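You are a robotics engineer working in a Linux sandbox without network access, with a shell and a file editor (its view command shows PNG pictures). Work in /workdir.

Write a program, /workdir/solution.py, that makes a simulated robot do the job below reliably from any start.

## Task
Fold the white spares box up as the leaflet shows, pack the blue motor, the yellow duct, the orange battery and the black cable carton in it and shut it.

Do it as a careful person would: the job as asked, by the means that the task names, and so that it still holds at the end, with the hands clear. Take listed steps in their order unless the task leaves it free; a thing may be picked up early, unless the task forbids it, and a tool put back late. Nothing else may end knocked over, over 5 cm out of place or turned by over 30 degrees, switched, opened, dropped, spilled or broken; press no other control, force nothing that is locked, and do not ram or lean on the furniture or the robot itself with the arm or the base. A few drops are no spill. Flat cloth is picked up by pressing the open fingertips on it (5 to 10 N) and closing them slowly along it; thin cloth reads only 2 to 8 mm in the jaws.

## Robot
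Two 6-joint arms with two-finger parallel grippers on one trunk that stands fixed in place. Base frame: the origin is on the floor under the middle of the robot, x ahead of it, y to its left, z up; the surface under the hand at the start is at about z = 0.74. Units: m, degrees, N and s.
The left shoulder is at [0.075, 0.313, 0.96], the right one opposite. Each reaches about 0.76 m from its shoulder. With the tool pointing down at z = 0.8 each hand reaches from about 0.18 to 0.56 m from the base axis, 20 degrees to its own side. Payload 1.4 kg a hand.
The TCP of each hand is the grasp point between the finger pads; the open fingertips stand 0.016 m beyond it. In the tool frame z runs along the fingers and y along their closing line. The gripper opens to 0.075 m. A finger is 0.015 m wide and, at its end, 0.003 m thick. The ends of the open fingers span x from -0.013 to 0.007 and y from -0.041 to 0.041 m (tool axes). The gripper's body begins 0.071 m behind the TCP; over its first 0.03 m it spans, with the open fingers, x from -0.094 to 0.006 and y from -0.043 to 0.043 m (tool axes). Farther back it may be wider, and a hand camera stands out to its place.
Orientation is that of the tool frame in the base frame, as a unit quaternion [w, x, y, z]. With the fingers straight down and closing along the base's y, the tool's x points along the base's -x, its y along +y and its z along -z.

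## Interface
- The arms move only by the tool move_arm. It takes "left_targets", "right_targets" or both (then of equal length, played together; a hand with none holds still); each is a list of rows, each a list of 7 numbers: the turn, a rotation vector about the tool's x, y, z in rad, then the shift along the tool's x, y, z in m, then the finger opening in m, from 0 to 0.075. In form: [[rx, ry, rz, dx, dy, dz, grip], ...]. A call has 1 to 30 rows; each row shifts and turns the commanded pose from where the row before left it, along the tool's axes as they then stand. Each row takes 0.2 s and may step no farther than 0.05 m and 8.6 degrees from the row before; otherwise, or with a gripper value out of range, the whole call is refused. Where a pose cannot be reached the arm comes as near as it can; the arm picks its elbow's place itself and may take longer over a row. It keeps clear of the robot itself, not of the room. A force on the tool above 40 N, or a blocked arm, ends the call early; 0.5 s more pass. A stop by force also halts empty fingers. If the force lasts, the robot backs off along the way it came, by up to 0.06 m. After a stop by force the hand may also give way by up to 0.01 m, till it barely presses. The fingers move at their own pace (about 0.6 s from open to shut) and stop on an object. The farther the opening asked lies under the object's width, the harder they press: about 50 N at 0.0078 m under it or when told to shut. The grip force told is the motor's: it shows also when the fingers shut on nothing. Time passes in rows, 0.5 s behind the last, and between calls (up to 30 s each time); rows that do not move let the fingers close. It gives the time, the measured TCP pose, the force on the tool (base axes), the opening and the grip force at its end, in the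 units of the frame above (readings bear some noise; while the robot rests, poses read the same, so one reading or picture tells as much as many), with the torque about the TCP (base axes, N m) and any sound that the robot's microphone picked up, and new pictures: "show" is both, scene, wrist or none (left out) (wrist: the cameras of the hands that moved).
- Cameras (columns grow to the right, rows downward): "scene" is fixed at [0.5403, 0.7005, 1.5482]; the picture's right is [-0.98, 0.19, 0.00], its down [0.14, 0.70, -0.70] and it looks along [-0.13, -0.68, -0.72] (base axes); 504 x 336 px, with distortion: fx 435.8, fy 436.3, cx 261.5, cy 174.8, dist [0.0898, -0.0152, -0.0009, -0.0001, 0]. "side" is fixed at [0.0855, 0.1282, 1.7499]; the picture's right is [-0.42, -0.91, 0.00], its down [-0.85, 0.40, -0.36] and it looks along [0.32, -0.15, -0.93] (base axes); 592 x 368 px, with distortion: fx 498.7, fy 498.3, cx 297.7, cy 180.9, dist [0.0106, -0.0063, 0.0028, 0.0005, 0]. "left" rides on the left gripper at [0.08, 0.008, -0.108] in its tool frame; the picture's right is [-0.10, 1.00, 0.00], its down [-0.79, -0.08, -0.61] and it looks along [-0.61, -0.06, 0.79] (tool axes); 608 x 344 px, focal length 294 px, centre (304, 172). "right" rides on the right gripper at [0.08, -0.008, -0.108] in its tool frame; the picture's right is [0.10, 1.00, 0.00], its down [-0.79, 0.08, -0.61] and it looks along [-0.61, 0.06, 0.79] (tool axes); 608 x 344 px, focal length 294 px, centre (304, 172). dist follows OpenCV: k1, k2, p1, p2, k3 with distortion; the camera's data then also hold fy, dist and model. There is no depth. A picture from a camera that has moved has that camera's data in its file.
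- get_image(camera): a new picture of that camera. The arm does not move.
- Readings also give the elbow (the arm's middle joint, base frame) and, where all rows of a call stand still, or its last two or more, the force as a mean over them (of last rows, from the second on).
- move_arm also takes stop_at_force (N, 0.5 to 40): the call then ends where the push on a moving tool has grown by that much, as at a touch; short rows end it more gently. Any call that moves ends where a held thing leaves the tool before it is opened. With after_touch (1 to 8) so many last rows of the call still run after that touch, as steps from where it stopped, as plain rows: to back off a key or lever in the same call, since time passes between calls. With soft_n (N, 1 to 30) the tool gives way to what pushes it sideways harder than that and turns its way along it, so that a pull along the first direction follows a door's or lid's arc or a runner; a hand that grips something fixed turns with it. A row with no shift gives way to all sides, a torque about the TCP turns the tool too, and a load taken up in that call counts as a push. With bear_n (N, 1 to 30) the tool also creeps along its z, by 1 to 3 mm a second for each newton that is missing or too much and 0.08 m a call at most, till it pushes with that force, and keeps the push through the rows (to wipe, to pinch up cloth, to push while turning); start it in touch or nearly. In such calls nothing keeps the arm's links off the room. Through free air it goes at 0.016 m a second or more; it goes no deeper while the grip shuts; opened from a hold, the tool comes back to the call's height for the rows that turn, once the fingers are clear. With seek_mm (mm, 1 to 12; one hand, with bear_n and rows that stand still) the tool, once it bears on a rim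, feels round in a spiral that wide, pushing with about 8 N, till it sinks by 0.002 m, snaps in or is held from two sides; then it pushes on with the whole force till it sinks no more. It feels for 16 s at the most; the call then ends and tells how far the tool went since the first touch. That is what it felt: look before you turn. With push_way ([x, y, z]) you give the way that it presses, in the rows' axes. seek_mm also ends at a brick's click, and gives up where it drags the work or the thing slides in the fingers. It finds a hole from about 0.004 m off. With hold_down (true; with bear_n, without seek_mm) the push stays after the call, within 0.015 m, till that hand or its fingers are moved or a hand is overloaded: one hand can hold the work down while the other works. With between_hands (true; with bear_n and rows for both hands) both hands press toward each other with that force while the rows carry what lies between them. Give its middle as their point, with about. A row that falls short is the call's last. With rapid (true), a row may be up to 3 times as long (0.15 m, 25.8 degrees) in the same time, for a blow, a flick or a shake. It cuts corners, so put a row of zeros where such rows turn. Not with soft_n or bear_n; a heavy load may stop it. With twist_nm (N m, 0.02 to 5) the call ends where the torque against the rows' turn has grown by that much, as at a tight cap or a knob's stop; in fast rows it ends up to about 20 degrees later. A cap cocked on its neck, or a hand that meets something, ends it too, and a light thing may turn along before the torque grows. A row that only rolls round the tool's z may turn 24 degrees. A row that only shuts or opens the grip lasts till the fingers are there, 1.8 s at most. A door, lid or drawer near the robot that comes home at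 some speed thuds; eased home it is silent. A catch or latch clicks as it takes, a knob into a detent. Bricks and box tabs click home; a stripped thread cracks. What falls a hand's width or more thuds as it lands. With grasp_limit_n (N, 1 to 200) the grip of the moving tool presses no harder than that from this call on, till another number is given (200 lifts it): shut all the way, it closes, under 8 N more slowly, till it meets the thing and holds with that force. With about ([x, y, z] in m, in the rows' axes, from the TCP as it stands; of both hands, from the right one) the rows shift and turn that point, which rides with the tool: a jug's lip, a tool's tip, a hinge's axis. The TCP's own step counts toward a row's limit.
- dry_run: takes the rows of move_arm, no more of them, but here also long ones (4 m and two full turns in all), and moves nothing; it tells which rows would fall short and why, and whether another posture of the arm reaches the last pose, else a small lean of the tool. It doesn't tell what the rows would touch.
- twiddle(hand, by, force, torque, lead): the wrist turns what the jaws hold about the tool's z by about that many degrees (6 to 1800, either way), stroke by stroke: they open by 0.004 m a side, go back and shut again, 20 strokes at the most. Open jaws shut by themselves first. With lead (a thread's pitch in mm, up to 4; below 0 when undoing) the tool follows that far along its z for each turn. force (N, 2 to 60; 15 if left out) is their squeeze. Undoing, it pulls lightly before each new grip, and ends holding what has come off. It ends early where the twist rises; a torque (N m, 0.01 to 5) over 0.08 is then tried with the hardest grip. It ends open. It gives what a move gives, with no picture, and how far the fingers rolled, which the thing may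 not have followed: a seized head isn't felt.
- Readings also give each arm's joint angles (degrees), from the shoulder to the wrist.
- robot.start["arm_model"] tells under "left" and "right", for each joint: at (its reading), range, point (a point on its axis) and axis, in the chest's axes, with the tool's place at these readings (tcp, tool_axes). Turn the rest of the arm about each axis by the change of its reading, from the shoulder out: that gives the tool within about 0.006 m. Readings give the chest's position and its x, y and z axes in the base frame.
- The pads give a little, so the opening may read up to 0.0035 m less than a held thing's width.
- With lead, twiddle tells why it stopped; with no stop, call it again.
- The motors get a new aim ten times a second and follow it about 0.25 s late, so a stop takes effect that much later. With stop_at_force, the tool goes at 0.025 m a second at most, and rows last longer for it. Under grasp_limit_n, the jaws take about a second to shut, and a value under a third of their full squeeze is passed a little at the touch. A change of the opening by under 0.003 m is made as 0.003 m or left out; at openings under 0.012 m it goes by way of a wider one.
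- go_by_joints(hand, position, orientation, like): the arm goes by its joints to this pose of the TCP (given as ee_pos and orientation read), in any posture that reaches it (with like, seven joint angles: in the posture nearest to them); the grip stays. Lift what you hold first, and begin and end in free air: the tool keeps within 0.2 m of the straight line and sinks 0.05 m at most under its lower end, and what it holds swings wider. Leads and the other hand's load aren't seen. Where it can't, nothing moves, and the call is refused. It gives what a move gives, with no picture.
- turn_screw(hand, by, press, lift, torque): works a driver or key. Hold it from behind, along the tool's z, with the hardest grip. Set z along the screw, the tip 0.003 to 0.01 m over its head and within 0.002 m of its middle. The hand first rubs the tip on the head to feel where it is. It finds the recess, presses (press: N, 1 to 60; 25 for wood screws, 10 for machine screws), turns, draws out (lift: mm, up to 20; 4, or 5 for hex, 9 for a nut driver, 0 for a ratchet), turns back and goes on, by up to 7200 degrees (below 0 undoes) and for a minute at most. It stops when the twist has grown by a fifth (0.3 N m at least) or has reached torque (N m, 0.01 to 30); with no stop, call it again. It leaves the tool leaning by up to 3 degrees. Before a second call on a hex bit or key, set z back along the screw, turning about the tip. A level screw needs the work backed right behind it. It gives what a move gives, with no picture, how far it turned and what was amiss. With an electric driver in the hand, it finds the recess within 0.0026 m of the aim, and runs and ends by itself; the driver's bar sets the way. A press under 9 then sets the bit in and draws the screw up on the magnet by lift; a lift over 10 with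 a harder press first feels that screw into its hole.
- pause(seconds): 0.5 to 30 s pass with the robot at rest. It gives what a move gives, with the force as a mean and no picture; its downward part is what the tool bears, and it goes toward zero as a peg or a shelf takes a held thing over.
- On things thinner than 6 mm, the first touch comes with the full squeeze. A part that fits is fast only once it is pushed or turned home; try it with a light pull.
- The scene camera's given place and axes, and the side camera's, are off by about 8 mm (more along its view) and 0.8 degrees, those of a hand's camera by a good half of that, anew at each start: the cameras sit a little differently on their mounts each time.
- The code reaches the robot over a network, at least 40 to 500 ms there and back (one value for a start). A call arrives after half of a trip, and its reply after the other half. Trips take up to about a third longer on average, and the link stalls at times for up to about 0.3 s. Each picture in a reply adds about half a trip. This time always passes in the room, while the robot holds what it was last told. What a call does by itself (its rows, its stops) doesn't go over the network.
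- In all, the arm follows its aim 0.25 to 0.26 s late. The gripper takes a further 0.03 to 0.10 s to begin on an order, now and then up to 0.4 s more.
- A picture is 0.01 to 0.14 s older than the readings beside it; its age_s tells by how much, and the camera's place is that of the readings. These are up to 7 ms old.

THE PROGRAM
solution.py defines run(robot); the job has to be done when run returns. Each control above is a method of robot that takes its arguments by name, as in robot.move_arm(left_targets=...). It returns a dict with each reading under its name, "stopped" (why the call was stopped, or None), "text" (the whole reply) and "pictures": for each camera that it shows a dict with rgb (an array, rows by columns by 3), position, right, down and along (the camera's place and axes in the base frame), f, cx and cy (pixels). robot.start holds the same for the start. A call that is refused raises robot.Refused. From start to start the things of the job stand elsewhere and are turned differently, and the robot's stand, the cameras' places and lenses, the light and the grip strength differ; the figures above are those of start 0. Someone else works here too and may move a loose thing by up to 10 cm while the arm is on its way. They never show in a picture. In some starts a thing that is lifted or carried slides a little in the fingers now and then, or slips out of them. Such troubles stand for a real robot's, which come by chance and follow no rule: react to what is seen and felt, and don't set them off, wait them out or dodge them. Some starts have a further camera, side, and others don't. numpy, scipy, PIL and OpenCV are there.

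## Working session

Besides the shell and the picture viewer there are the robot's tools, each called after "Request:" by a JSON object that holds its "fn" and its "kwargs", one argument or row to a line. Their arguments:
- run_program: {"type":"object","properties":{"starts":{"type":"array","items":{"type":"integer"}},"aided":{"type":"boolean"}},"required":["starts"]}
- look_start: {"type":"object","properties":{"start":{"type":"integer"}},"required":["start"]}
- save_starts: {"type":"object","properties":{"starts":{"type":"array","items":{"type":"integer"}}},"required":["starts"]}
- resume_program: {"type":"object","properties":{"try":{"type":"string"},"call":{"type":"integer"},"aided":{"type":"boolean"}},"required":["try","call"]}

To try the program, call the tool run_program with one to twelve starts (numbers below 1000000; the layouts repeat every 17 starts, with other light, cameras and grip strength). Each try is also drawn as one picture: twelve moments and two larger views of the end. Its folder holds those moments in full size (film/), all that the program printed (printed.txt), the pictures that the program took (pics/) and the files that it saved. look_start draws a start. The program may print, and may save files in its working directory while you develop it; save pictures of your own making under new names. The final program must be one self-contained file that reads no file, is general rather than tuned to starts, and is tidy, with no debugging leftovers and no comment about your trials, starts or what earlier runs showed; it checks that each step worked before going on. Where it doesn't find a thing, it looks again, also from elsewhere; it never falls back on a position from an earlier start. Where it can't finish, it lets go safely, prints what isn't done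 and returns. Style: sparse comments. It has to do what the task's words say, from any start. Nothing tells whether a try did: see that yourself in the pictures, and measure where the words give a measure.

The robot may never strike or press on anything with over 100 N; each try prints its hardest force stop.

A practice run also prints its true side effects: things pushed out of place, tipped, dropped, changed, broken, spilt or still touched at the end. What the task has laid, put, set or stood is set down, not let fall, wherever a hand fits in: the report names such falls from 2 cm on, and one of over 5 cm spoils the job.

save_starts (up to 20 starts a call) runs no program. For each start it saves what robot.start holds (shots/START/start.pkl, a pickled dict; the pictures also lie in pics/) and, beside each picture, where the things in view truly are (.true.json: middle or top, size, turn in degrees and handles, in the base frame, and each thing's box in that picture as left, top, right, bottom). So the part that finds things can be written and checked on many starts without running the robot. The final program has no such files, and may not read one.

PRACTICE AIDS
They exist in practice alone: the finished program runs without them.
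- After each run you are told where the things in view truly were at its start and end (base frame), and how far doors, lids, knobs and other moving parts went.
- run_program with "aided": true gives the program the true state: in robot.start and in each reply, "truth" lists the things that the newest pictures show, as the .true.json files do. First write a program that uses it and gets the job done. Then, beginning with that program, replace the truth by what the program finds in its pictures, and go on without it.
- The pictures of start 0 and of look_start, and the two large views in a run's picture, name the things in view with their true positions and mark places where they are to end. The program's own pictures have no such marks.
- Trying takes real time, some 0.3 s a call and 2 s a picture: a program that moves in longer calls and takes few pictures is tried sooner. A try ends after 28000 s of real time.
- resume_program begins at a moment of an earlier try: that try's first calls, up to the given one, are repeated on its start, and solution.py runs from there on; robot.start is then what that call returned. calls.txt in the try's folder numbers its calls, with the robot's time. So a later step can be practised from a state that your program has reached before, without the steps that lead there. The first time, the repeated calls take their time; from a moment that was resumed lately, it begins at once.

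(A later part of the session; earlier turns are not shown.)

```bash
cd /workdir; cat src/g_skills.py
```

```text
# ---- grips and presses ----

def opposite(name):
    return name.replace('left', 'right') if 'left' in name else name.replace('right', 'left')


def ears(side):
    return side.replace('side', 'front ear'), side.replace('side', 'back ear')


def moment(name, angle):
    """What it takes to bend a crease, in N mm."""
    length = {'side': 112, 'ear': 36, 'wing': 96, 'flap': 183}[name.split()[-1]]
    return length * np.interp(angle, [0, 15, 90], [0, 1.1, 1.4])


def fingers(crease, slant, place, gap=0, force=np.zeros(3), offset=0):
    """Fingers that close across a crease and slant toward it; the point so far outward of their middle lies at place."""
    flip = 1 if crease[0, 0] < 0 else -1
    R = (crease @ turn(X, -slant))[:3, :3] @ np.diag([flip, -flip, -1])
    arm = -flip * offset * R[:, 1]
    return Way(frame(R, place - arm), gap, force, np.cross(arm, force))


def felt(hand, frame_, offset=0):
    """Where that point of the fingers has got to, in a crease's frame."""
    out = np.sign(hand.pose()[:3, 1] @ frame_[:3, 1])
    return at(inv(frame_), hand.touch((0, out * offset, 0)))


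def close_in(rig, hand, way):
    rig.move({hand: [way]}, 180)
    rig.settle(hand)


def lift(rig, *hands, height=70):
    rig.move({h: [Way(h.goal.pose), up(h.goal, height)] for h in hands}, 200)


def press(rig, presses, force):
    rig.move({h: [up(way, 8)] for h, way in presses.items()}, 160)
    rig.move({h: [way, way._replace(force=-5 * Z)] for h, way in presses.items()}, 22)
    rig.move({h: [way._replace(force=-force * Z)] for h, way in presses.items()}, 80)
    PRESSED(rig, presses)


def work(rig, hand, ways, speed):
    """Moves one hand while the other, pressing the box down, leans against its push."""
    held = rig.other(hand).goal
    rig.move({hand: ways, rig.other(hand): [held._replace(force=held.force * Z - 0.7 * way.force * [1, 1, 0]) for way in ways]}, speed)


def wall_grip(box, name, flip, lean=0, along=0):
    crease = box.crease(name) @ shift(0, 0, 3.4 * (name == 'front wall'))
    return crease @ frame(np.array([[flip, 0, 0], [0, 0, -1], [0, flip, 0]]), (along, 19, 0)) @ turn(Y, -lean)


def pinch(rig, hand, pose, thickness):
    close_in(rig, hand, up(pose, 28))
    rig.move({hand: [pose]}, 100)
    rig.squeeze(hand, 0)
    rig.expect(-1.2 < hand.gap - thickness < 2.5, 'the fingers missed the wall')


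def hold_front(rig, start):
    """The right hand takes the rolled wall, while the left goes to where it starts."""
    grip = wall_grip(rig.box, 'front wall', 1)
    rig.travel({rig.left: start, rig.right: up(grip, 55, 28)})
    pinch(rig, rig.right, grip, 8.5)
    return grip


def release(rig, hand):
    pose = hand.goal.pose
    rig.move({hand: [Way(pose), Way(pose, 24), up(pose, 55, 24)]}, 160)


# ---- moving the box ----

def stand(rig, pose):
    """Takes the box to stand there, if there is room."""
    rim = np.c_[rig.box.rim()[::2], np.zeros(len(RIM[::2]))]
    before = rig.room_round(rim)
    rig.box = rig.box.moved(pose)
    rim[:, :3] = rig.box.rim()[::2]
    rig.need(rig.room_round(rim) / np.clip(before, 1, 15) + 0.2 * (before < 3), 'the box would touch something')
    rig.need(rig.room.bears(pose[:3, 3], 55), 'the box would hang off the table')


def trail(start, end, share, bow):
    return [shift(bow * sin(180 * t), 0, 0) @ blend(start, end, t) for t in np.linspace(0, share, 9)[1:]]


def shove(rig, poses, spread, lean):
    """Slides the flat blank under a fingertip of each hand."""
    start, half = rig.box.pose, poses[len(poses) // 2]
    points = np.array([(x, y, CARD) for x in range(-90, 91, 10) for y in range(-80, 191, 10)])
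    points = points[np.all([rig.room.bears(at(pose, points), 15) for pose in (start, *poses)], 0)]
    rig.need(len(points) > 1, 'the box hangs off the table')
    grips = {}
    for hand in rig.hands:
        place = min(at(half, points), key=lambda p: np.linalg.norm(p[:2] - (370, half[1, 3] / 2 + spread * hand.side)))
        grips[hand] = inv(half) @ tool(place + 0.08 * lean * Z, -45 * hand.side, lean)
    rig.travel({h: up(start @ grip, 70, 0) for h, grip in grips.items()})
    press(rig, {h: Way(start @ grip) for h, grip in grips.items()}, 5)
    for pose in poses:
        stand(rig, pose)
    rig.move({h: [Way(b @ grip, 0, 2.2 * unit((b @ grip - a @ grip)[:3, 3]) - 5 * Z) for a, b in zip([start] + poses, poses)]
              for h, grip in grips.items()}, 100)
    rig.move({h: [Way(h.pose(), 0, -3 * Z), up(h.pose(), 70)] for h in rig.hands}, 160)


def swing(rig, poses, hand, name, flip, lean):
    """Draws the box along by a wall that stands."""
    grip = wall_grip(rig.box, name, flip, lean)
    rig.travel({hand: up(grip, 55, 28), rig.other(hand): wide(rig.other(hand))})
    pinch(rig, hand, grip, 2 if name in SIDES else 8.5)
    haul(rig, hand, poses)
    rig.settle(hand)
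    release(rig, hand)


def haul(rig, hand, poses, torque=np.zeros(3)):
    grip = inv(rig.box.pose) @ hand.goal.pose
    for some in [[pose] for pose in poses] if rig.rehearsing else [poses]:
        stand(rig, some[-1])
        rig.move({hand: [Way(pose @ grip, 0, 0 * Z, torque) for pose in some]}, 110)


def mover(rig, station):
    """A skill and a way to bring the box to a station, or a part of the way there."""
    start, angles = rig.box.pose, rig.box.angles
    walls = ['front wall'] if angles['front wall'] > 80 else [name for name in SIDES if angles[name] > 70]
    most = 1 if walls else min(1, 50 / (abs(spin(inv(start) @ station)[2]) + 1), 110 / np.linalg.norm((station - start)[:3, 3] + 1))
    for share in (most, 0.6 * most, 0.35 * most):
        for bow in (0, -40, 40):
            poses = trail(start, station, share, bow)
            if rig.rehearse(lambda rig: [stand(rig, pose) for pose in poses])[0]:
                ways = ([(poses, hand, name, flip, lean) for lean in (15, 30, 0, 40) for hand in rig.hands for name in walls for flip in (1, -1)]
                        or [(poses, spread, lean) for lean in (0, 10, 20) for spread in (120, 150, 90)])
                how = rig.choose(swing if walls else shove, ways)
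                if how:
                    return swing if walls else shove, how
                break
    return None


# ---- folding ----

def prise_side(rig, name):
    """Holds a side flap down and tips the rest of the blank up by the far edge, which leaves the flap a little raised."""
    crease, far = rig.box.hinge(name), rig.box.hinge(opposite(name))
    hand, holder, hold = rig.facing(far), rig.facing(crease), fingers(crease, 15, at(crease, (0, 21, 1.5)))

    def way(angle, out, height, inward=0, across=0, down=0):
        edge = far @ turn(X, angle, (0, -203, 0))
        for slant in range(10, 50, 2):
            way = fingers(edge, slant, at(edge, (0, out, height)), 30, edge[:3, :3] @ (0, -inward, across) - down * Z, 15)
            if hand.joints(way.pose)[3] < LIMITS[3, 1] - 6:
                return way
        return way

    rig.travel({hand: up(way(0, 50, 0), 65), holder: up(hold, 65)})
    rig.doubt = SIDES
    press(rig, {holder: hold}, 20)
    close_in(rig, hand, way(0, 50, 6))
    rig.move({hand: [way(0, 50, -1.5), way(0, 49, -1.5, down=5)]}, 25)
    height = felt(hand, far, 15)[2]
    work(rig, hand, [way(0, 41.5, height, 4.5, 0, 2)], 20)
    NOTE(rig, 'edge', felt(hand, far, 15), height)
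    work(rig, hand, [way(angle, 41.5, height, 3.5, 0.5) for angle in range(5, 36, 5)], 60)
    NOTE(rig, 'top', felt(hand, far @ turn(X, 35, (0, -203, 0)), 15))
    work(rig, hand, [way(angle, 41.5, height, 2.5) for angle in (25, 15, 5)] + [way(3, 54, height)], 100)
    lift(rig, hand, holder)
    rig.box = rig.box.bent({name: 9})


def tip_box(rig, name, wall, flip, lean):
    """Does the same for a panel by a wall that stands."""
    crease = rig.box.hinge(name)
    holder, hold = rig.facing(crease), fingers(crease, 35, at(crease, (20 * (name in FRONT), 25, 3)))
    hand, start = rig.other(holder), rig.box.pose
    grip = shift(-15 * crease[:3, 1] * (name in FRONT)) @ wall_grip(rig.box, wall, flip, lean)
    poses = [crease @ turn(X, -angle) @ inv(crease) @ start for angle in range(0, 46, 9)]
    rig.travel({hand: up(grip, 55, 28), holder: up(hold, 65)})
    rig.doubt = FRONT if name in FRONT else SIDES
    pinch(rig, hand, grip, 2)
    press(rig, {holder: hold}, 20)
    haul(rig, hand, poses[1:], -250 * crease[:3, 0])
    haul(rig, hand, poses[4:2:-1])
    rig.move({holder: [hold, up(hold.pose @ shift(0, 0, -40), 50)]}, 200)
    haul(rig, hand, poses[2::-1])
    release(rig, hand)
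    rig.box = rig.box.bent({name: 12})


def tips(name):
    return [(name, wall, flip, lean) for lean in (40, 30, 15, 0) for wall in SIDES if wall != name for flip in (1, -1)]


def raise_side(rig, name):
    """Card springs back, so the side is pushed far over and held there."""
    crease, far, start = rig.box.hinge(name), rig.box.hinge(opposite(name)), rig.box.angles[name]
    hand, holder, hold = rig.facing(crease), rig.facing(far), fingers(far, 25, at(far, (0, -52, 1.5)))

    def flat(out, height, inward=0, down=0):
        return fingers(crease, 32, at(crease, (0, out, height)), 30, -inward * crease[:3, 1] - down * Z, 15)

    def arc(angle, load=1, back=0):
        flap, out = crease @ turn(X, angle), np.interp(angle, [15, 45], [32, 27])
        force = 0.9 * moment(name, angle) / np.interp(angle, [50, 70], [41, out]) + np.interp(angle, [130, 143, 156], [0, 7, 10])
        place = at(flap, (0, out + back, np.interp(angle, [90, 150], [-1.5, -3])))
        return fingers(crease, np.interp(angle, [45, 90], [32, 6]), place, 30, load * force * flap[:3, 2], 15)

    entry = flat(52, 7) if start < 25 else arc(start - 12, 0, 28)
    rig.travel({hand: up(entry, 55), holder: up(hold, 65)})
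    rig.doubt = [name, *ears(name)]
    press(rig, {holder: hold}, 24)
    close_in(rig, hand, entry)
    if start < 25:
        rig.move({hand: [flat(51, 0), flat(50, -1, 0, 4), flat(33, -1, 2, 2)]}, 25)
        NOTE(rig, 'scoop', felt(hand, crease, 15))
    else:
        rig.move({hand: [arc(start - 12, 0)]}, 60)
    work(rig, hand, [arc(angle) for angle in (15, 30, 45, 60, 75, 90, 105, 120, 132, 143, 150, 156) if angle > start - 10], 60)
    NOTE(rig, 'over', felt(hand, crease, 15))
    rig.pause(3)
    work(rig, hand, [arc(angle, (angle - 82) / 80) for angle in (130, 110, 92, 82)] + [up(arc(74, 0), 50)], 100)
    lift(rig, holder)
    rig.box = rig.box.bent({name: 91} | dict.fromkeys(ears(name), -38))


def fold_sides(rig):
    for name in SIDES:
        if rig.box.angles[name] < 5:
            rig.do(tip_box, tips(name)) if rig.box.angles[opposite(name)] > 70 else rig.do(prise_side, [(name,)])
            look(rig)
            rig.expect(rig.box.angles[name] >= 5, f'the {name} still lies flat')
    for name in SIDES:
        if rig.box.angles[name] < 88:
            rig.do(raise_side, [(name,)])
            look(rig)


def turn_ear(rig, hand, name, also):
    """Pinches a front ear and turns it with the wrist."""
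    box, now = rig.box, rig.box.angles[name]

    def way(angle, gap=0, height=0, torque=0):
        ear = box.bent({name: angle}).crease(name)
        sense = np.sign(ear[2, 0])
        grip = ear @ frame(np.array([[0, 0, -sense], [-1, 0, 0], [0, sense, 0]]), (sense * (2 + height), 34, 0))
        return Way(grip, gap, 0 * Z, torque * ear[:3, 0])

    def astride(angle, height):
        return Way(frame(way(angle).pose[:3, :3], way(now, 0, height).pose[:3, 3]), min(28 + 0.7 * (angle - now), 75))

    start = next((a for a in np.arange(now, now + 76, 2) if hand.slack(astride(a, 55)) > 5), now + 76)
    also(astride(start, 55))
    close_in(rig, hand, astride(start, 25))
    rig.move({hand: [astride(start, 0), way(start, 8)]}, 80)
    rig.squeeze(hand, 0)
    rig.expect(0.8 < hand.gap < 5, f'the fingers missed the {name}')
    rig.move({hand: [way(a, 0, 0, moment(name, a)) for a in np.linspace(start, 158, 8)[1:]]}, 100)
    rig.pause(3)
    rig.move({hand: [way(a, 0, 0, 0.8 * (a - 88)) for a in (135, 112, 90)] + [way(90, 25), way(90, 25, 55)]}, 100)
    rig.box = box.bent({name: 88})


def crimp_ear(rig, hand, name, also):
    """Sweeps a back ear round with one finger and squeezes it against its side; else it would jam the back wall."""
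    hinge, now = rig.box.hinge(name), rig.box.angles[name]
    out = np.sign(hinge[:3, 0] @ Z)
    yaw = heading(hinge[:3, 1])
    flip = 1 if abs(wrap(yaw - heading(hinge[:3, 3] - hand.shoulder))) < 100 else -1

    def way(inward, back, gap=36, height=0):
        return Way(tool(at(hinge, (out * height, back + 8 * (1 - flip), inward - gap / 2)), yaw + 90 * (1 - flip)), gap)

    first = min(47 * sin(now) - 18, 24) if now < 60 else 24
    also(way(first, 24, 36, 55))
    close_in(rig, hand, way(first, 24, 36, 25))
    rig.move({hand: [way(first, 24), way(25, 24), way(25, -20)]}, 70)
    rig.move({hand: [way(7.5, -20, 9)]}, 30)
    rig.pause(2)
    NOTE(rig, 'crimp', hand.gap)
    rig.move({hand: [way(25, -20), way(25, 8), way(25, 8, 36, 55)]}, 80)
    rig.box = rig.box.bent({name: 93})


def fold_ears(rig, side):
    far = rig.box.hinge(opposite(side))
    holder, hold = rig.facing(far), fingers(far, 20, at(far, (0, -42, 1.5)))
    hand = rig.other(holder)

    def go(way):
        if holder.goal.force.any():
            return rig.travel({hand: way})
        rig.travel({hand: way, holder: up(hold, 65)})
        press(rig, {holder: hold}, 22)

    rig.doubt = [side, *ears(side)]
    for name, skill in zip(ears(side), (turn_ear, crimp_ear)):
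        if rig.box.angles[name] < 85:
            skill(rig, hand, name, go)
    lift(rig, holder)
    look(rig)


# wall's angle, curl of its top, place on the inner wall, slant, gap, push across, push inward, finger's thickness
ROLL = [(20, 5, 27, 35, 0, 1.5, 1.5, 3), (40, 15, 27, 35, 0, 2.5, 1, 3), (65, 15, 28, 32, 10, 2.8, 0.5, 3), (85, 15, 30, 30, 30, 3, 0, 3),
        (92, 30, 30, 28, 44, 5, 0, 3), (90, 55, 30, 28, 44, 7, 0, 3), (90, 80, 30, 25, 42, 7.5, 1, 1.5), (90, 105, 30, 12, 38, 7, 5, 0),
        (90, 125, 30, 0, 34, 6, 9, 0)]


def roll_front(rig):
    """One finger raises the front wall and curls its end over, the other ends outside it; then both squeeze it home."""
    box, hand, holder = rig.box, rig.right, rig.left
    crease, back = box.hinge('front wall'), box.hinge('back wall')
    hold = fingers(back, 35, at(back, (-25, -44, 3)))

    def way(wall, curl, out, slant, gap, across=0, inward=0, thickness=3, height=-1.5):
        top = np.interp(curl, [0, 26, 103], [0, 13, 90])
        inner = box.bent(dict(zip(FRONT, (wall, top, curl - top)))).crease('inner wall')
        return fingers(crease, slant, at(inner, (0, out, height)), gap, across * inner[:3, 2] - inward * crease[:3, 1], -gap / 2 - thickness)

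    def astride(gap, height, down):
        return fingers(crease, 0, at(crease, (0, 1.5, height - 1.5)), gap, -down * Z, gap / 2)._replace(torque=0 * Z)

    rig.travel({hand: up(way(0, 0, 54, 35, 0), 65), holder: up(hold, 65)})
    rig.doubt = FRONT
    press(rig, {holder: hold}, 24)
    close_in(rig, hand, way(0, 0, 54, 35, 0, height=12))
    rig.move({hand: [way(0, 0, 50, 35, 0, height=6), way(0, 0, 30, 35, 0, 0, 1, height=6)]}, 50)
    NOTE(rig, 'scoop', felt(hand, crease))
    work(rig, hand, [way(*key) for key in ROLL], 60)
    NOTE(rig, 'curl', felt(hand, crease), hand.gap)
    rig.move({hand: [astride(29, 14, 10)]}, 40)
    for down in (10, 14, 18):
        rig.move({hand: [astride(29, 4, down)]}, 40)
        NOTE(rig, 'down', felt(hand, crease))
        if felt(hand, crease)[2] < 6.5:
            break
    rig.move({hand: [astride(29, 4, 3)]}, 100)
    lift(rig, holder)
    rig.move({hand: [astride(9, 4, 3)._replace(grip=0)]}, 30)
    rig.squeeze(hand, 0)
    NOTE(rig, 'squeezed', felt(hand, crease), hand.gap)
    rig.expect(6 < hand.gap < 14, 'the front wall did not roll in')
    rig.box = box.bent(dict(zip(FRONT, (89.5, 71, 107))))
    rig.squeeze(hand, 26)
    latch(rig)


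def latch_front(rig):
    grip = wall_grip(rig.box, 'front wall', 1)
    rig.travel({rig.right: up(grip, 55, 34), rig.left: wide(rig.left)})
    rig.doubt = FRONT
    close_in(rig, rig.right, up(grip, 28))
    latch(rig)


def latch(rig):
    """A light grip drags the inner wall down till its tabs click into their slots."""
    hand, seat = rig.right, rig.box.pose @ tool((0, -55, 6))
    rig.move({hand: [up(seat, 7, 28)]}, 60)
    rig.settle(hand)
    rig.squeeze(hand, 0, 12)
    for down in (14, 20):
        rig.move({hand: [Way(seat, 0, -down * Z)]}, 40)
        NOTE(rig, 'latch', felt(hand, rig.box.pose), hand.gap)
        if 'click' in rig.heard:
            break
    rig.move({hand: [Way(seat, 0, -3 * Z)]}, 100)
    rig.squeeze(hand, 24)
    lift(rig, hand, height=65)
    rig.heard += ' click, click' * rig.rehearsing
    if 'click' in rig.heard:
        rig.box, rig.doubt = rig.box.bent(dict(zip(FRONT + ['left front ear', 'right front ear'] + SIDES, (89.4, 82, 97, 90, 90, 90, 90)))), ()


def fold_front(rig):
    if rig.box.angles['front wall'] < 7:
        rig.do(tip_box, tips('front wall'))
        look(rig)
        rig.expect(rig.box.angles['front wall'] >= 7, 'the front wall still lies flat')
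    rig.do(latch_front if rig.box.angles['front wall'] > 80 else roll_front)
    look(rig)


def raise_lid(rig):
    """One hand lifts the box so that the other gets under the flap and swings the lid up."""
    hand, holder, crease = rig.left, rig.right, rig.box.hinge('back wall')

    def way(angle, out, slant=40, across=0, inward=0, height=-1.5):
        lid = crease @ turn(X, angle)
        return fingers(crease, slant, at(lid, (0, out, height)), 0, lid[:3, :3] @ (0, -inward, across), -3)._replace(torque=0 * Z)

    grip = hold_front(rig, up(way(0, 200), 65))
    rig.doubt = TOP
    rig.move({holder: [up(grip, 28)]}, 100)
    close_in(rig, hand, way(0, 200, height=8))
    rig.move({hand: [way(0, 172, height=8), way(8, 172, 40, 0, 1)]}, 60)
    rig.move({holder: [up(grip, 5)]}, 100)
    rig.move({holder: [Way(grip, 0, -10 * Z)]}, 30)
    rig.move({hand: [way(a, 170 - 0.15 * max(a - 60, 0), 40 - 0.3 * max(a - 80, 0), 1.5, np.interp(a, [20, 60], [1, 0]))
                     for a in range(10, 111, 10)]}, 120)
    rig.pause(2)
    rig.move({hand: [way(a, 170) for a in (100, 80, 60, 50)] + [way(48, 215)]}, 160)
    rig.box = rig.box.bent({'back wall': 45, 'lid': 11})
    release(rig, holder)
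    look(rig)


def fold_wing(rig, name, slant):
    box, hand = rig.box, rig.left
    sense = 1 if 'left' in name else -1

    def way(angle, gap=0, torque=0, back=0):
        wing = box.bent({name: angle}).crease(name)
        grip = wing @ frame(np.array([[0, 0, -sense], [-1, 0, 0], [0, sense, 0]]), (25 * sense, 27, 0)) @ turn(Y, slant)
        return Way(grip @ shift(0, 0, -back), gap, 0 * Z, torque * wing[:3, 0])

    now = box.angles[name]
    start = next((a for a in np.arange(now, now + 28, 2) if min(hand.slack(way(a, 0, 0, back)) for back in (0, 50)) > 5), now + 28)
    rig.need(hand.slack(way(158)) / 5, 'the left hand cannot turn so far')
    grip = hold_front(rig, way(start, 50, 0, 50))
    rig.doubt = [*TOP, name]
    rig.move({rig.right: [Way(grip, 0, -10 * Z)]}, 60)
    close_in(rig, hand, way(start, 50, 0, 25))
    rig.move({hand: [way(start, 50), way(start, 8)]}, 80)
    rig.squeeze(hand, 0)
    rig.expect(0.8 < hand.gap < 5, f'the fingers missed the {name}')
    rig.move({hand: [way(a, 0, moment(name, a) * (1 + 0.05 * max(a - 140, 0)))
                     for a in (30, 45, 60, 80, 100, 120, 140, 150, 158) if a > start]}, 100)
    NOTE(rig, 'wing', hand.gap)
    rig.pause(3)
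    rig.move({hand: [way(a, 0, 1.8 * (a - 86)) for a in (135, 112, 90)] + [way(90, 16), way(90, 16, 0, 50)]}, 100)
    rig.box = box.bent({name: 90})
    release(rig, rig.right)
    look(rig)


def fold_flap(rig, lean):
    box, hand = rig.box, rig.left

    def way(angle, gap=0, torque=0, back=0):
        give = np.interp(angle, [0, 70], [0, 10])
        flap = box.bent({'flap': angle} | {name: box.angles[name] - give for name in TOP[:2]}).crease('flap')
        grip = flap @ frame(np.array([[-1, 0, 0], [0, 0, -1], [0, -1, 0]]), (0, 14, 0)) @ turn(Y, -lean)
        return Way(grip @ shift(0, 0, -back), gap, 0 * Z, torque * flap[:3, 0])

    start = box.angles['flap']
    grip = hold_front(rig, way(start, 50, 0, 50))
    rig.doubt = TOP + WINGS
    rig.move({rig.right: [Way(grip, 0, -10 * Z)]}, 60)
    close_in(rig, hand, way(start, 50, 0, 30))
    rig.move({hand: [way(start, 50), way(start, 8)]}, 80)
    rig.squeeze(hand, 0)
    rig.expect(0.8 < hand.gap < 5, 'the fingers missed the flap')
    rig.move({hand: [way(a, 0, moment('flap', a)) for a in (20, 40, 60, 80, 100, 112) if a > start]}, 100)
    rig.move({hand: [way(a, 0, 4 * (a - 56)) for a in (94, 76, 58)] + [way(58, 40), way(58, 40, 0, 50)]}, 100)
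    rig.box = box.bent({'back wall': 34, 'lid': 8, 'flap': 52})
    release(rig, rig.right)
    look(rig)


def shut_lid(rig):
    """The left hand brings the lid over and presses it down; the right bends the flap in and guides it behind the front wall."""
    box, hand, guide = rig.box, rig.left, rig.right
    back, front = box.hinge('back wall'), box.hinge('front wall')

    def on_lid(wall, angle, out, gap, slant, push=0, inward=0, off=0):
        lid = box.bent({'back wall': wall, 'lid': angle}).crease('lid')
        top = fingers(back, slant, at(lid, (0, out, -1.5 - off)), gap, push * lid[:3, 2], -gap / 2)
        rear = fingers(back, slant, 0 * Z, gap, -inward * back[:3, 1], gap / 2)
        return top._replace(force=top.force + rear.force, torque=top.torque + rear.torque)

    def astride(ajar, push, inward=0, loose=0):
        lid = box.bent({'back wall': 90, 'lid': 90 - ajar}).crease('lid')
        span = (2 + loose, 30.5) - at(inv(back) @ lid, (0, 64, -1.5))[1:]
        return on_lid(90, 90 - ajar, 64, np.linalg.norm(span), -heading(span), push, inward)

    def funnel(out, height, slant=35, inward=0, down=0):
        force = -inward * front[:3, 1] - down * Z
        return fingers(front, slant, at(front, (0, out, height - 1.5)), 14.5, force, 7.25)._replace(torque=0 * Z)

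    wall, angle = box.angles['back wall'], box.angles['lid']
    entry = on_lid(wall, angle, 130, 0, 40, off=25)
    rig.travel({hand: up(entry, 30), guide: up(funnel(27, 25, 45), 50)})
    rig.doubt = TOP
    rig.move({hand: [entry, on_lid(wall, angle, 92, 0, 40, off=15)], guide: [funnel(27, 25, 45), funnel(15, 25, 45)]}, 120)
    rig.box = box.bent({'back wall': 90, 'lid': 90, 'flap': 90})
    rig.move({hand: [on_lid(wall + (90 - wall) * t, angle + (26 - angle) * t, 92 - 8 * t, 20 * t, 40, 1.5 * t) for t in (0.35, 0.7, 1)]
                    + [on_lid(90, 38, 70, 50, 42, 2.5)]}, 100)
    rig.move({hand: [astride(42, 3.5, 0, 6), astride(32, 3.5, 0, 5), astride(24, 3, 0, 2)]}, 80)
    NOTE(rig, 'over', felt(hand, back, -hand.gap / 2))
    rig.move({guide: [funnel(46, 25, 45), funnel(46, 42)], hand: [astride(24, 3), astride(26, 2)]}, 120)
    rig.settle(guide)
    for out, force in ((26, 2), (14, 6), (2, 12)):
        rig.move({guide: [funnel(out, 42, 35, force, -0.4 * force)], hand: [astride(24, 3 + 0.3 * force, 0.7 * force)]}, 40)
        NOTE(rig, 'tuck', felt(hand, back, -hand.gap / 2), felt(guide, front, 7.25))
    rig.move({guide: [funnel(2, 36, 35, 11, 2)], hand: [astride(24, 6, 8)]}, 40)
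    for ajar, push in ((18, 12), (14, 18), (10, 24), (8, 30)):
        rig.move({hand: [astride(ajar, push, 8)]}, 40)
        NOTE(rig, 'push', felt(hand, back, -hand.gap / 2), felt(guide, front, 7.25))
        if felt(hand, back, -hand.gap / 2)[2] < 56.5:
            break
    rig.move({guide: [funnel(2, 36)], hand: [astride(10, 8)]}, 80)
    rig.move({guide: [Way(guide.goal.pose @ shift(0, 0, -40))], hand: [astride(8, 8)]}, 80)
    rig.move({hand: [astride(0, 10)]}, 40)
    NOTE(rig, 'home', felt(hand, back, -hand.gap / 2))
    rig.move({hand: [astride(0, 0, 0, 5), up(astride(0, 0, 0, 8), 70)]}, 80)
    look(rig)
```

```bash
cd /workdir; cat src/h_job.py; cat src/c_box.py
```

```text
# ---- carrying the parts ----

def sight(rig, hand, name):
    if rig.rehearsing:
        return rig.parts[name]
    rig.pause(0.5)
    part = find_part(rig, [rig.view(camera) for camera in (*rig.eyes, hand.name)], name)
    rig.parts[name] = part or seek(rig, name)
    rig.expect(part, f'the {name} is not where it was')
    return part


def fit_in(rig, hand):
    """Rehearses whether the fingers and their load fit between the box's walls and what is packed."""
    if rig.rehearsing:
        balls = np.vstack([*hand.body()[:2], np.c_[at(hand.pose(), hand.load[:, :3]), hand.load[:, 3]]])
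        balls = balls[balls[:, 2] > TABLE + 12]
        things = [rig.box, *(Part(name, rig.box.pose @ pose) for name, pose in rig.packed.items())]
        rig.need(0.3 + min((thing.distance(balls[:, :3]) - balls[:, 3]).min() for thing in things) / 5, 'the fingers would not fit')


def pick(rig, name, hand, yaw, lean):
    was = rig.parts[name]
    width = was.size[1]
    grip = tool(at(was.pose, 7 * Z), yaw, lean)
    rig.travel({hand: up(grip @ shift(0, 0, -35), 35, min(width + 36, 75)), rig.other(hand): wide(rig.other(hand))})
    part = sight(rig, hand, name)
    moved = where(part.pose) - where(was.pose)
    rig.expect(np.hypot(*moved[:2]) < 15 and (part.round or abs(wrap(moved[2], 180)) < 12), f'the {name} has moved')
    grip = shift(*moved[:2], 0) @ grip
    rig.held = name
    close_in(rig, hand, up(grip, 30))
    rig.move({hand: [grip]}, 100)
    fit_in(rig, hand)
    rig.squeeze(hand, width - 7)
    rig.expect(-4.5 < hand.gap - width < 5, f'the fingers missed the {name}')
    points = Part(name, inv(tool(7 * Z, 0, lean))).points()
    hand.load = np.c_[points, np.zeros(len(points))]
    return grip


def boxed(rig, pose):
    return (np.abs(at(inv(rig.box.pose), pose[:3, 3])[:2]) < (95, 52)).all()


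def put(rig, hand, name, end):
    """Carries a part low and sets it down; in the box, round ones are then drawn clear of where the wings come down."""
    inside = boxed(rig, end)
    lift(rig, hand, height=56 if inside or boxed(rig, hand.goal.pose) else 25)
    rig.travel({hand: up(end, 56 if inside else 25)})
    rig.settle(hand)
    rig.expect(hand.gap > hand.grip + 2, f'the {name} has slipped out')
    rig.move({hand: [up(end, 8)]}, 80)
    rig.move({hand: [Way(end, None, -1.5 * Z)]}, 30)
    NOTE(rig, 'down', (hand.pose() - end)[:3, 3], hand.gap)
    rig.expect((hand.pose() - end)[2, 3] < 8, f'something is under the {name}')
    fit_in(rig, hand)
    if inside and rig.parts[name].round:
        rig.move({hand: [Way(shift(6 * unit((rig.box.pose - end)[:3, 3] * (1, 1, 0))) @ end, None, -0.5 * Z)]}, 30)
    rig.move({hand: [hand.goal._replace(grip=KINDS[name].size[1] + 9)]}, 30)
    hand.load = np.zeros((0, 4))
    lift(rig, hand)


def carry(rig, name, hand, yaw, lean, target):
    start = pick(rig, name, hand, yaw, lean)
    try:
        put(rig, hand, name, target @ tool(7 * Z, 0, lean))
    except Trouble:
        if len(hand.load) and hand.gap > hand.grip + 2 and not rig.rehearsing:
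            put(rig, hand, name, start)
        raise
    rig.parts[name], rig.held = Part(name, target), None


def takes(rig, name, leans):
    """Hands and angles with which a part can be picked up; the jaws turn a bar that lies askew between them."""
    part = rig.parts[name]
    for lean in leans:
        for hand in sorted(rig.hands, key=lambda h: -h.side * part.pose[1, 3]):
            ahead = heading(part.pose[:3, 3] - hand.shoulder)
            along = ahead + wrap(where(part.pose)[2] - ahead, 180)
            yaws = ([ahead + a for a in (0, 25, -25, 50, -50, 80, -80)] if part.round else
                    [a + b for b in (0, 15, -15, 30, -30) for a in (along, along + 180)])
            how = rig.choose(pick, [(name, hand, yaw, lean) for yaw in yaws])
            if how:
                yield how


def pack(rig, name):
    x, y, yaw = KINDS[name].berth
    ends, turns = ((x, -x), (0, 180, 20, -20, 160, 200)) if rig.parts[name].round else ((x,), (0, 180))
    berths = [rig.box.pose @ shift(x, y, CARD) @ turn(Z, yaw + more) for more in turns for x in ends]
    rig.do(carry, ((*take, berth) for take in takes(rig, name, (10, 0, 20)) for berth in berths))
    part = sight(rig, min(rig.hands, key=lambda h: abs(h.goal.pose[1, 3])), name)
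    pose = inv(rig.box.pose) @ part.pose
    NOTE(rig, 'packed', where(pose))
    rig.expect(boxed(rig, part.pose), f'the {name} is not in the box')
    rig.packed[name] = pose
    del rig.parts[name]


def park(rig, name, balls):
    """Sets a part down on bare table, clear of the balls; tells whether it could."""
    part, clear = rig.parts[name], np.ones(GRID.shape[:2], np.uint8)
    for ball, square in zip(balls, (balls[:, 3] + 12) ** 2 - (balls[:, 2] - TABLE - part.size[2]).clip(0) ** 2):
        if square > 0:
            cv2.circle(clear, tuple(map(int, cell(ball)[::-1])), round(np.sqrt(square) / CELL), 0, -1)
    spare = np.min([CELL * cv2.distanceTransform(clear, cv2.DIST_L2, 5), rig.room.apart - 15, apart_from(rig.box) - 10]
                   + [apart_from(other) - 20 for other in rig.parts.values() if other is not part], 0) - part.size[0] / 2
    free = rig.room.bare & rig.room.bears(FLOOR, 15 + part.size[0] / 2) & (spare > 5)

    def ways():
        for take in takes(rig, name, (10, 0, 20, 30, -20, 40, 48, -30)):
            hand, places = take[1], GRID[::4, ::4][free[::4, ::4]]
            reach = np.linalg.norm(places - hand.shoulder[:2], axis=1)
            cost = np.abs(reach - 340) + 0.6 * np.linalg.norm(places - part.pose[:2, 3], axis=1) - 4 * spare[cell(places)].clip(0, 20)
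            for place in places[np.argsort(cost + 1e4 * (reach > 470))][:min(25, (reach <= 470).sum())]:
                yield *take, spot(*place, heading(place - hand.shoulder[:2]))

    how = rig.choose(carry, ways())
    if how:
        carry(rig, *how)
    return bool(how)


# ---- the job ----

TRIES = 12
Step = namedtuple('Step', 'what done skill homes')


def stations(rig, homes):
    """Places for the box about those that suit a step, the nearest first."""
    now = where(rig.box.pose)
    nearest = min(abs(wrap(home[2] - now[2])) for home in homes)
    offsets = (np.array(list(np.ndindex(9, 5, 5))) - (4, 2, 2)) * (22, 28, 10)
    places = np.vstack([home + offsets for home in homes if abs(wrap(home[2] - now[2])) < nearest + 25])
    cost = np.linalg.norm(np.tile(offsets, (len(places) // len(offsets), 1)) * (1, 1, 2.5), axis=1)
    cost += 0.3 * np.linalg.norm(np.c_[places[:, :2] - now[:2], 2.5 * wrap(places[:, 2] - now[2])], axis=1)
    return [spot(*place) for place in places[np.argsort(cost)]]


def advance(rig, step):
    """Does a step where the box stands, or moves the box toward a place where it can be done."""
    def there(rig, station):
        stand(rig, station)
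        step.skill(rig)

    yaw = where(rig.box.pose)[2]
    here = any(abs(wrap(home[2] - yaw)) < 32 for home in step.homes) and rig.rehearse(step.skill)[0]
    places = stations(rig, step.homes) if here < 0.35 else []
    for _ in range(4):
        how = rig.choose(there, [(place,) for place in places])
        if how is None or rig.rehearse(there, *how)[0] < here + 0.15:
            break
        move = mover(rig, *how)
        if move:
            NOTE(rig, 'move to', where(how[0]), move[0].__name__, move[1][1:])
            move[0](rig, *move[1])
            return look(rig)
        places = [place for place in places if np.abs(place - how[0])[:2, 3].max() > 25]
    if not here:
        raise Cramped(f'there is no room to {step.what}')
    NOTE(rig, step.what, here)
    step.skill(rig)


def fold_in_thought(rig):
    rig.parts = {}
    for step in FOLDING[max(rig.stage - 1, 0):]:
        for _ in range(6):
            if step.homes and not step.done(rig):
                advance(rig, step)


def make_room(rig):
    """Parks the parts that would be in the way of the folding, or lie too far off to be packed."""
    balls = np.vstack([np.zeros((1, 4)), *rig.rehearse(fold_in_thought)[1]])
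    awkward = [name for name, part in rig.parts.items()
               if (part.distance(balls[:, :3]) - balls[:, 3]).min() < 10 or not any(takes(rig, name, (10, 0, 20)))]
    NOTE(rig, 'awkward', awkward)
    for name in 2 * awkward:
        if name in awkward and park(rig, name, balls):
            NOTE(rig, 'parked', name, where(rig.parts[name].pose))
            awkward.remove(name)
    rig.tidy = True


def bent(least, *names):
    return lambda rig: min(rig.box.angles[name] for name in names) >= least


ACROSS, ALONG = [(392, 10, -90), (392, 10, 90)], [(390, -10, 0)]
FOLDING = [
    Step('make room', lambda rig: rig.tidy, make_room, None),
    Step('raise the sides', bent(88, *SIDES), fold_sides, ACROSS),
    *(Step(f'fold in the ears of the {side}', bent(85, *ears(side)), partial(fold_ears, side=side), ACROSS) for side in SIDES),
    Step('roll in the front wall', lambda rig: bent(80, 'front wall')(rig) and 'click' in rig.heard, fold_front, ALONG),
    Step('raise the lid', bent(22, 'back wall'), raise_lid, ALONG),
    Step('fold the left wing', bent(85, WINGS[0]), lambda rig: rig.do(fold_wing, [(WINGS[0], a) for a in (24, 30, 18)]), [(436, -55, 0)]),
    Step('fold the right wing', bent(85, WINGS[1]), lambda rig: rig.do(fold_wing, [(WINGS[1], a) for a in (30, 24, 36)]), [(365, -30, 32)]),
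    Step('fold the flap', bent(40, 'flap'), lambda rig: rig.do(fold_flap, [(35,), (25,), (45,)]), [(380, 0, -15)])]
JOB = [
    Step('find the box and the parts', lambda rig: len(rig.parts) == len(KINDS), survey, None),
    *FOLDING,
    *(Step(f'pack the {name}', lambda rig, name=name: name in rig.packed, partial(pack, name=name), [(385, 30, -75)]) for name in KINDS),
    Step('shut the lid', bent(82, 'back wall', 'lid'), shut_lid, [(380, 0, -3)])]


def let_go(rig):
    """Eases off, opens the fingers and draws both hands back."""
    for hand in sorted(rig.hands, key=lambda h: h.goal.force[2], reverse=True):
        pose, grip = hand.pose(), min(hand.gap + 14 * (hand.gap > hand.grip + 0.5), 75)
        back = pose @ shift(0, 0, -40)
        for way in (Way(pose), Way(pose, grip), back, up(back, 40).pose):
            with suppress(Trouble):
                if pose[2, 3] < TABLE + 160:
                    rig.move({hand: [way if isinstance(way, Way) else hand.pose(hand.nearest(way))]}, 100)
        hand.load = np.zeros((0, 4))
    rig.held = None


def finish(rig, step):
    """Works at a step till it is seen to be done; tells whether it is."""
    trouble = None
    for _ in range(TRIES):
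        try:
            if trouble and rig.stage:
                look(rig)
                if isinstance(trouble, Cramped):
                    make_room(rig)
            MARK(rig)
            if step.done(rig):
                return True
            trouble = None
            advance(rig, step) if step.homes else step.skill(rig)
        except Trouble as error:
            trouble = error
            print(f'Trying to {step.what}: {trouble}.')
            let_go(rig)
    return False


def run(robot):
    rig = RESUMED(robot)
    while rig.stage < len(JOB) and finish(rig, JOB[rig.stage]):
        rig.stage += 1
    with suppress(Trouble):
        rig.travel({hand: wide(hand) for hand in rig.hands})
    undone = [step.what for step in JOB[rig.stage:]]
    print('Not done: ' + ', '.join(undone) + '.' if undone else 'The box is folded, packed and shut.')

# ---- the box: x runs along the front wall, y toward the lid, z up from the table ----

CARD = 3.0
Panel = namedtuple('Panel', 'parent hinge out outline')


def whole(half):
    return half + [(-x, y) for x, y in half[::-1]]


def sided(name, parent, hinge, out, outline):
    return {word + name: Panel(parent.format(word), (s * hinge[0], hinge[1]), (s * out[0], out[1]),
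                               [(s * x, y) for x, y in outline][::s]) for word, s in (('left ', -1), ('right ', 1))}


PANELS = {
    'base': Panel(None, (0, 0), (0, 0), whole([(101.5, -59.2), (101.5, 59.1)])),
    **sided('side', 'base', (101.5, 0), (1, 0), [(101.5, -56), (143, -56), (143, 56), (101.5, 56)]),
    **sided('front ear', '{}side', (122, -56), (0, -1), [(104.5, -56), (104.5, -109), (131, -109), (141, -90), (141, -56)]),
    **sided('back ear', '{}side', (122, 56), (0, 1), [(141, 56), (141, 83), (130.5, 103), (105, 103), (105, 56)]),
    'front wall': Panel('base', (0, -59.2), (0, -1), whole([(103, -100.1), (103, -59.2)])),
    'wall top': Panel('front wall', (0, -100.1), (0, -1), whole([(98, -106.9), (98.5, -100.1)])),
    'inner wall': Panel('wall top', (0, -106.9), (0, -1),
                        whole([(38.5, -146), (40.5, -149.5), (71, -149.5), (73, -146), (96, -146), (98, -106.9)])),
    'back wall': Panel('base', (0, 59.1), (0, 1), whole([(102, 59.1), (102, 100.2)])),
    'lid': Panel('back wall', (0, 100.2), (0, 1), whole([(97, 100.2), (97, 208.3)])),
    **sided('wing', 'lid', (97, 154), (1, 0), [(97, 106.5), (103, 108), (110, 112.5), (119.5, 123), (130, 142), (130, 188), (97, 202)]),
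    'flap': Panel('lid', (0, 208.3), (0, 1), whole([(91.5, 208.3), (80, 240.5)])),
}


NAMES = list(PANELS)
SIDES, WINGS = ['left side', 'right side'], ['left wing', 'right wing']
FRONT, TOP = ['front wall', 'wall top', 'inner wall'], ['back wall', 'lid', 'flap']


def flat_map():
    """Which panel lies at each half millimetre of the flat blank."""
    cells = np.full((1000, 1000), -1, np.int16)
    for k, panel in enumerate(PANELS.values()):
        cv2.fillPoly(cells, [np.int32(np.round(2 * np.array(panel.outline) + 500))], k)
    return cells


FLAT = flat_map()


def panel_at(points):
    cells = np.clip(np.nan_to_num(2 * points[..., :2] + 500.5), 0, 999).astype(int)
    return FLAT[cells[..., 1], cells[..., 0]]


def rims():
    """Points round every panel, with their panel and their outward normal."""
    rows = []
    for k, panel in enumerate(PANELS.values()):
        corners = np.c_[panel.outline, np.zeros(len(panel.outline))]
        sense = np.sign(np.cross(corners, np.roll(corners, -1, 0))[:, 2].sum())
        for a, b in zip(corners, np.roll(corners, -1, 0)):
            count = int(np.linalg.norm(b - a) / 5)
            rows += [(k, a + (b - a) * (i + 0.5) / count, sense * np.cross(unit(b - a), Z)) for i in range(count)]
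    return map(np.array, zip(*rows))


RIM_PANEL, RIM, RIM_OUT = rims()
RIM_CUT = panel_at(RIM + 0.8 * RIM_OUT) < 0
EXTENT = np.array([(np.min(p.outline, 0), np.max(p.outline, 0)) for p in PANELS.values()])


class Box:
    def __init__(self, pose, angles=()):
        self.pose = pose
        self.angles = {name: 0.0 for name in NAMES[1:]} | dict(angles)
        sheets = {'base': pose}
        for name, angle in self.angles.items():
            parent, hinge, (x, y), _ = PANELS[name]
            sheets[name] = sheets[parent] @ turn((y, -x, 0), angle, (*hinge, CARD / 2))
        self.sheets = np.array(list(sheets.values()))

    def bent(self, angles):
        return Box(self.pose, self.angles | angles)

    def moved(self, pose):
        return Box(pose, self.angles)

    def crease(self, name):
        """A panel's frame in the middle of its crease: x along the crease, y out along the panel, z to its inner face."""
        _, hinge, (x, y), _ = PANELS[name]
        return self.sheets[NAMES.index(name)] @ frame(np.array([[y, x, 0], [-x, y, 0], [0, 0, 1]]), (*hinge, CARD / 2))

    def hinge(self, name):
        """The same, were the panel not bent."""
        return self.crease(name) @ turn(X, -self.angles[name])

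    def placed(self, panels, points):
        """Where points of the flat blank lie now."""
        return np.einsum('nij,nj->ni', self.sheets[panels, :3, :3], points) + self.sheets[panels, :3, 3]

    def local(self, points):
        """The points as each panel sees them, in the frame of the flat blank."""
        return (np.atleast_2d(points) - self.sheets[:, None, :3, 3]) @ self.sheets[:, :3, :3]

    def hits(self, eye, points):
        """For each panel and point: at which share of the way the line of sight meets the panel."""
        start, end = self.local(eye), self.local(points)
        share = (CARD * (start[..., 2] > 0) - start[..., 2]) / (end[..., 2] - start[..., 2] + 1e-9)
        met = panel_at(start + share[..., None] * (end - start)) == np.arange(len(NAMES))[:, None]
        return np.where(met & (share > 0), share, np.inf)

    def distance(self, points, without=()):
        local = self.local(points)
        beside = np.maximum(EXTENT[:, :1] - local[..., :2], local[..., :2] - EXTENT[:, 1:]).clip(0)
        squares = (beside ** 2).sum(2) + (local[..., 2] - CARD / 2) ** 2
        return np.sqrt(squares[[name not in without for name in NAMES]].min(0)) - CARD / 2

    def rim(self):
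        return self.placed(RIM_PANEL, RIM)


def spot(x, y, yaw=0):
    return shift(x, y, TABLE) @ turn(Z, yaw)


def where(pose):
    return np.array([*pose[:2, 3], heading(pose[:3, 0])])
```

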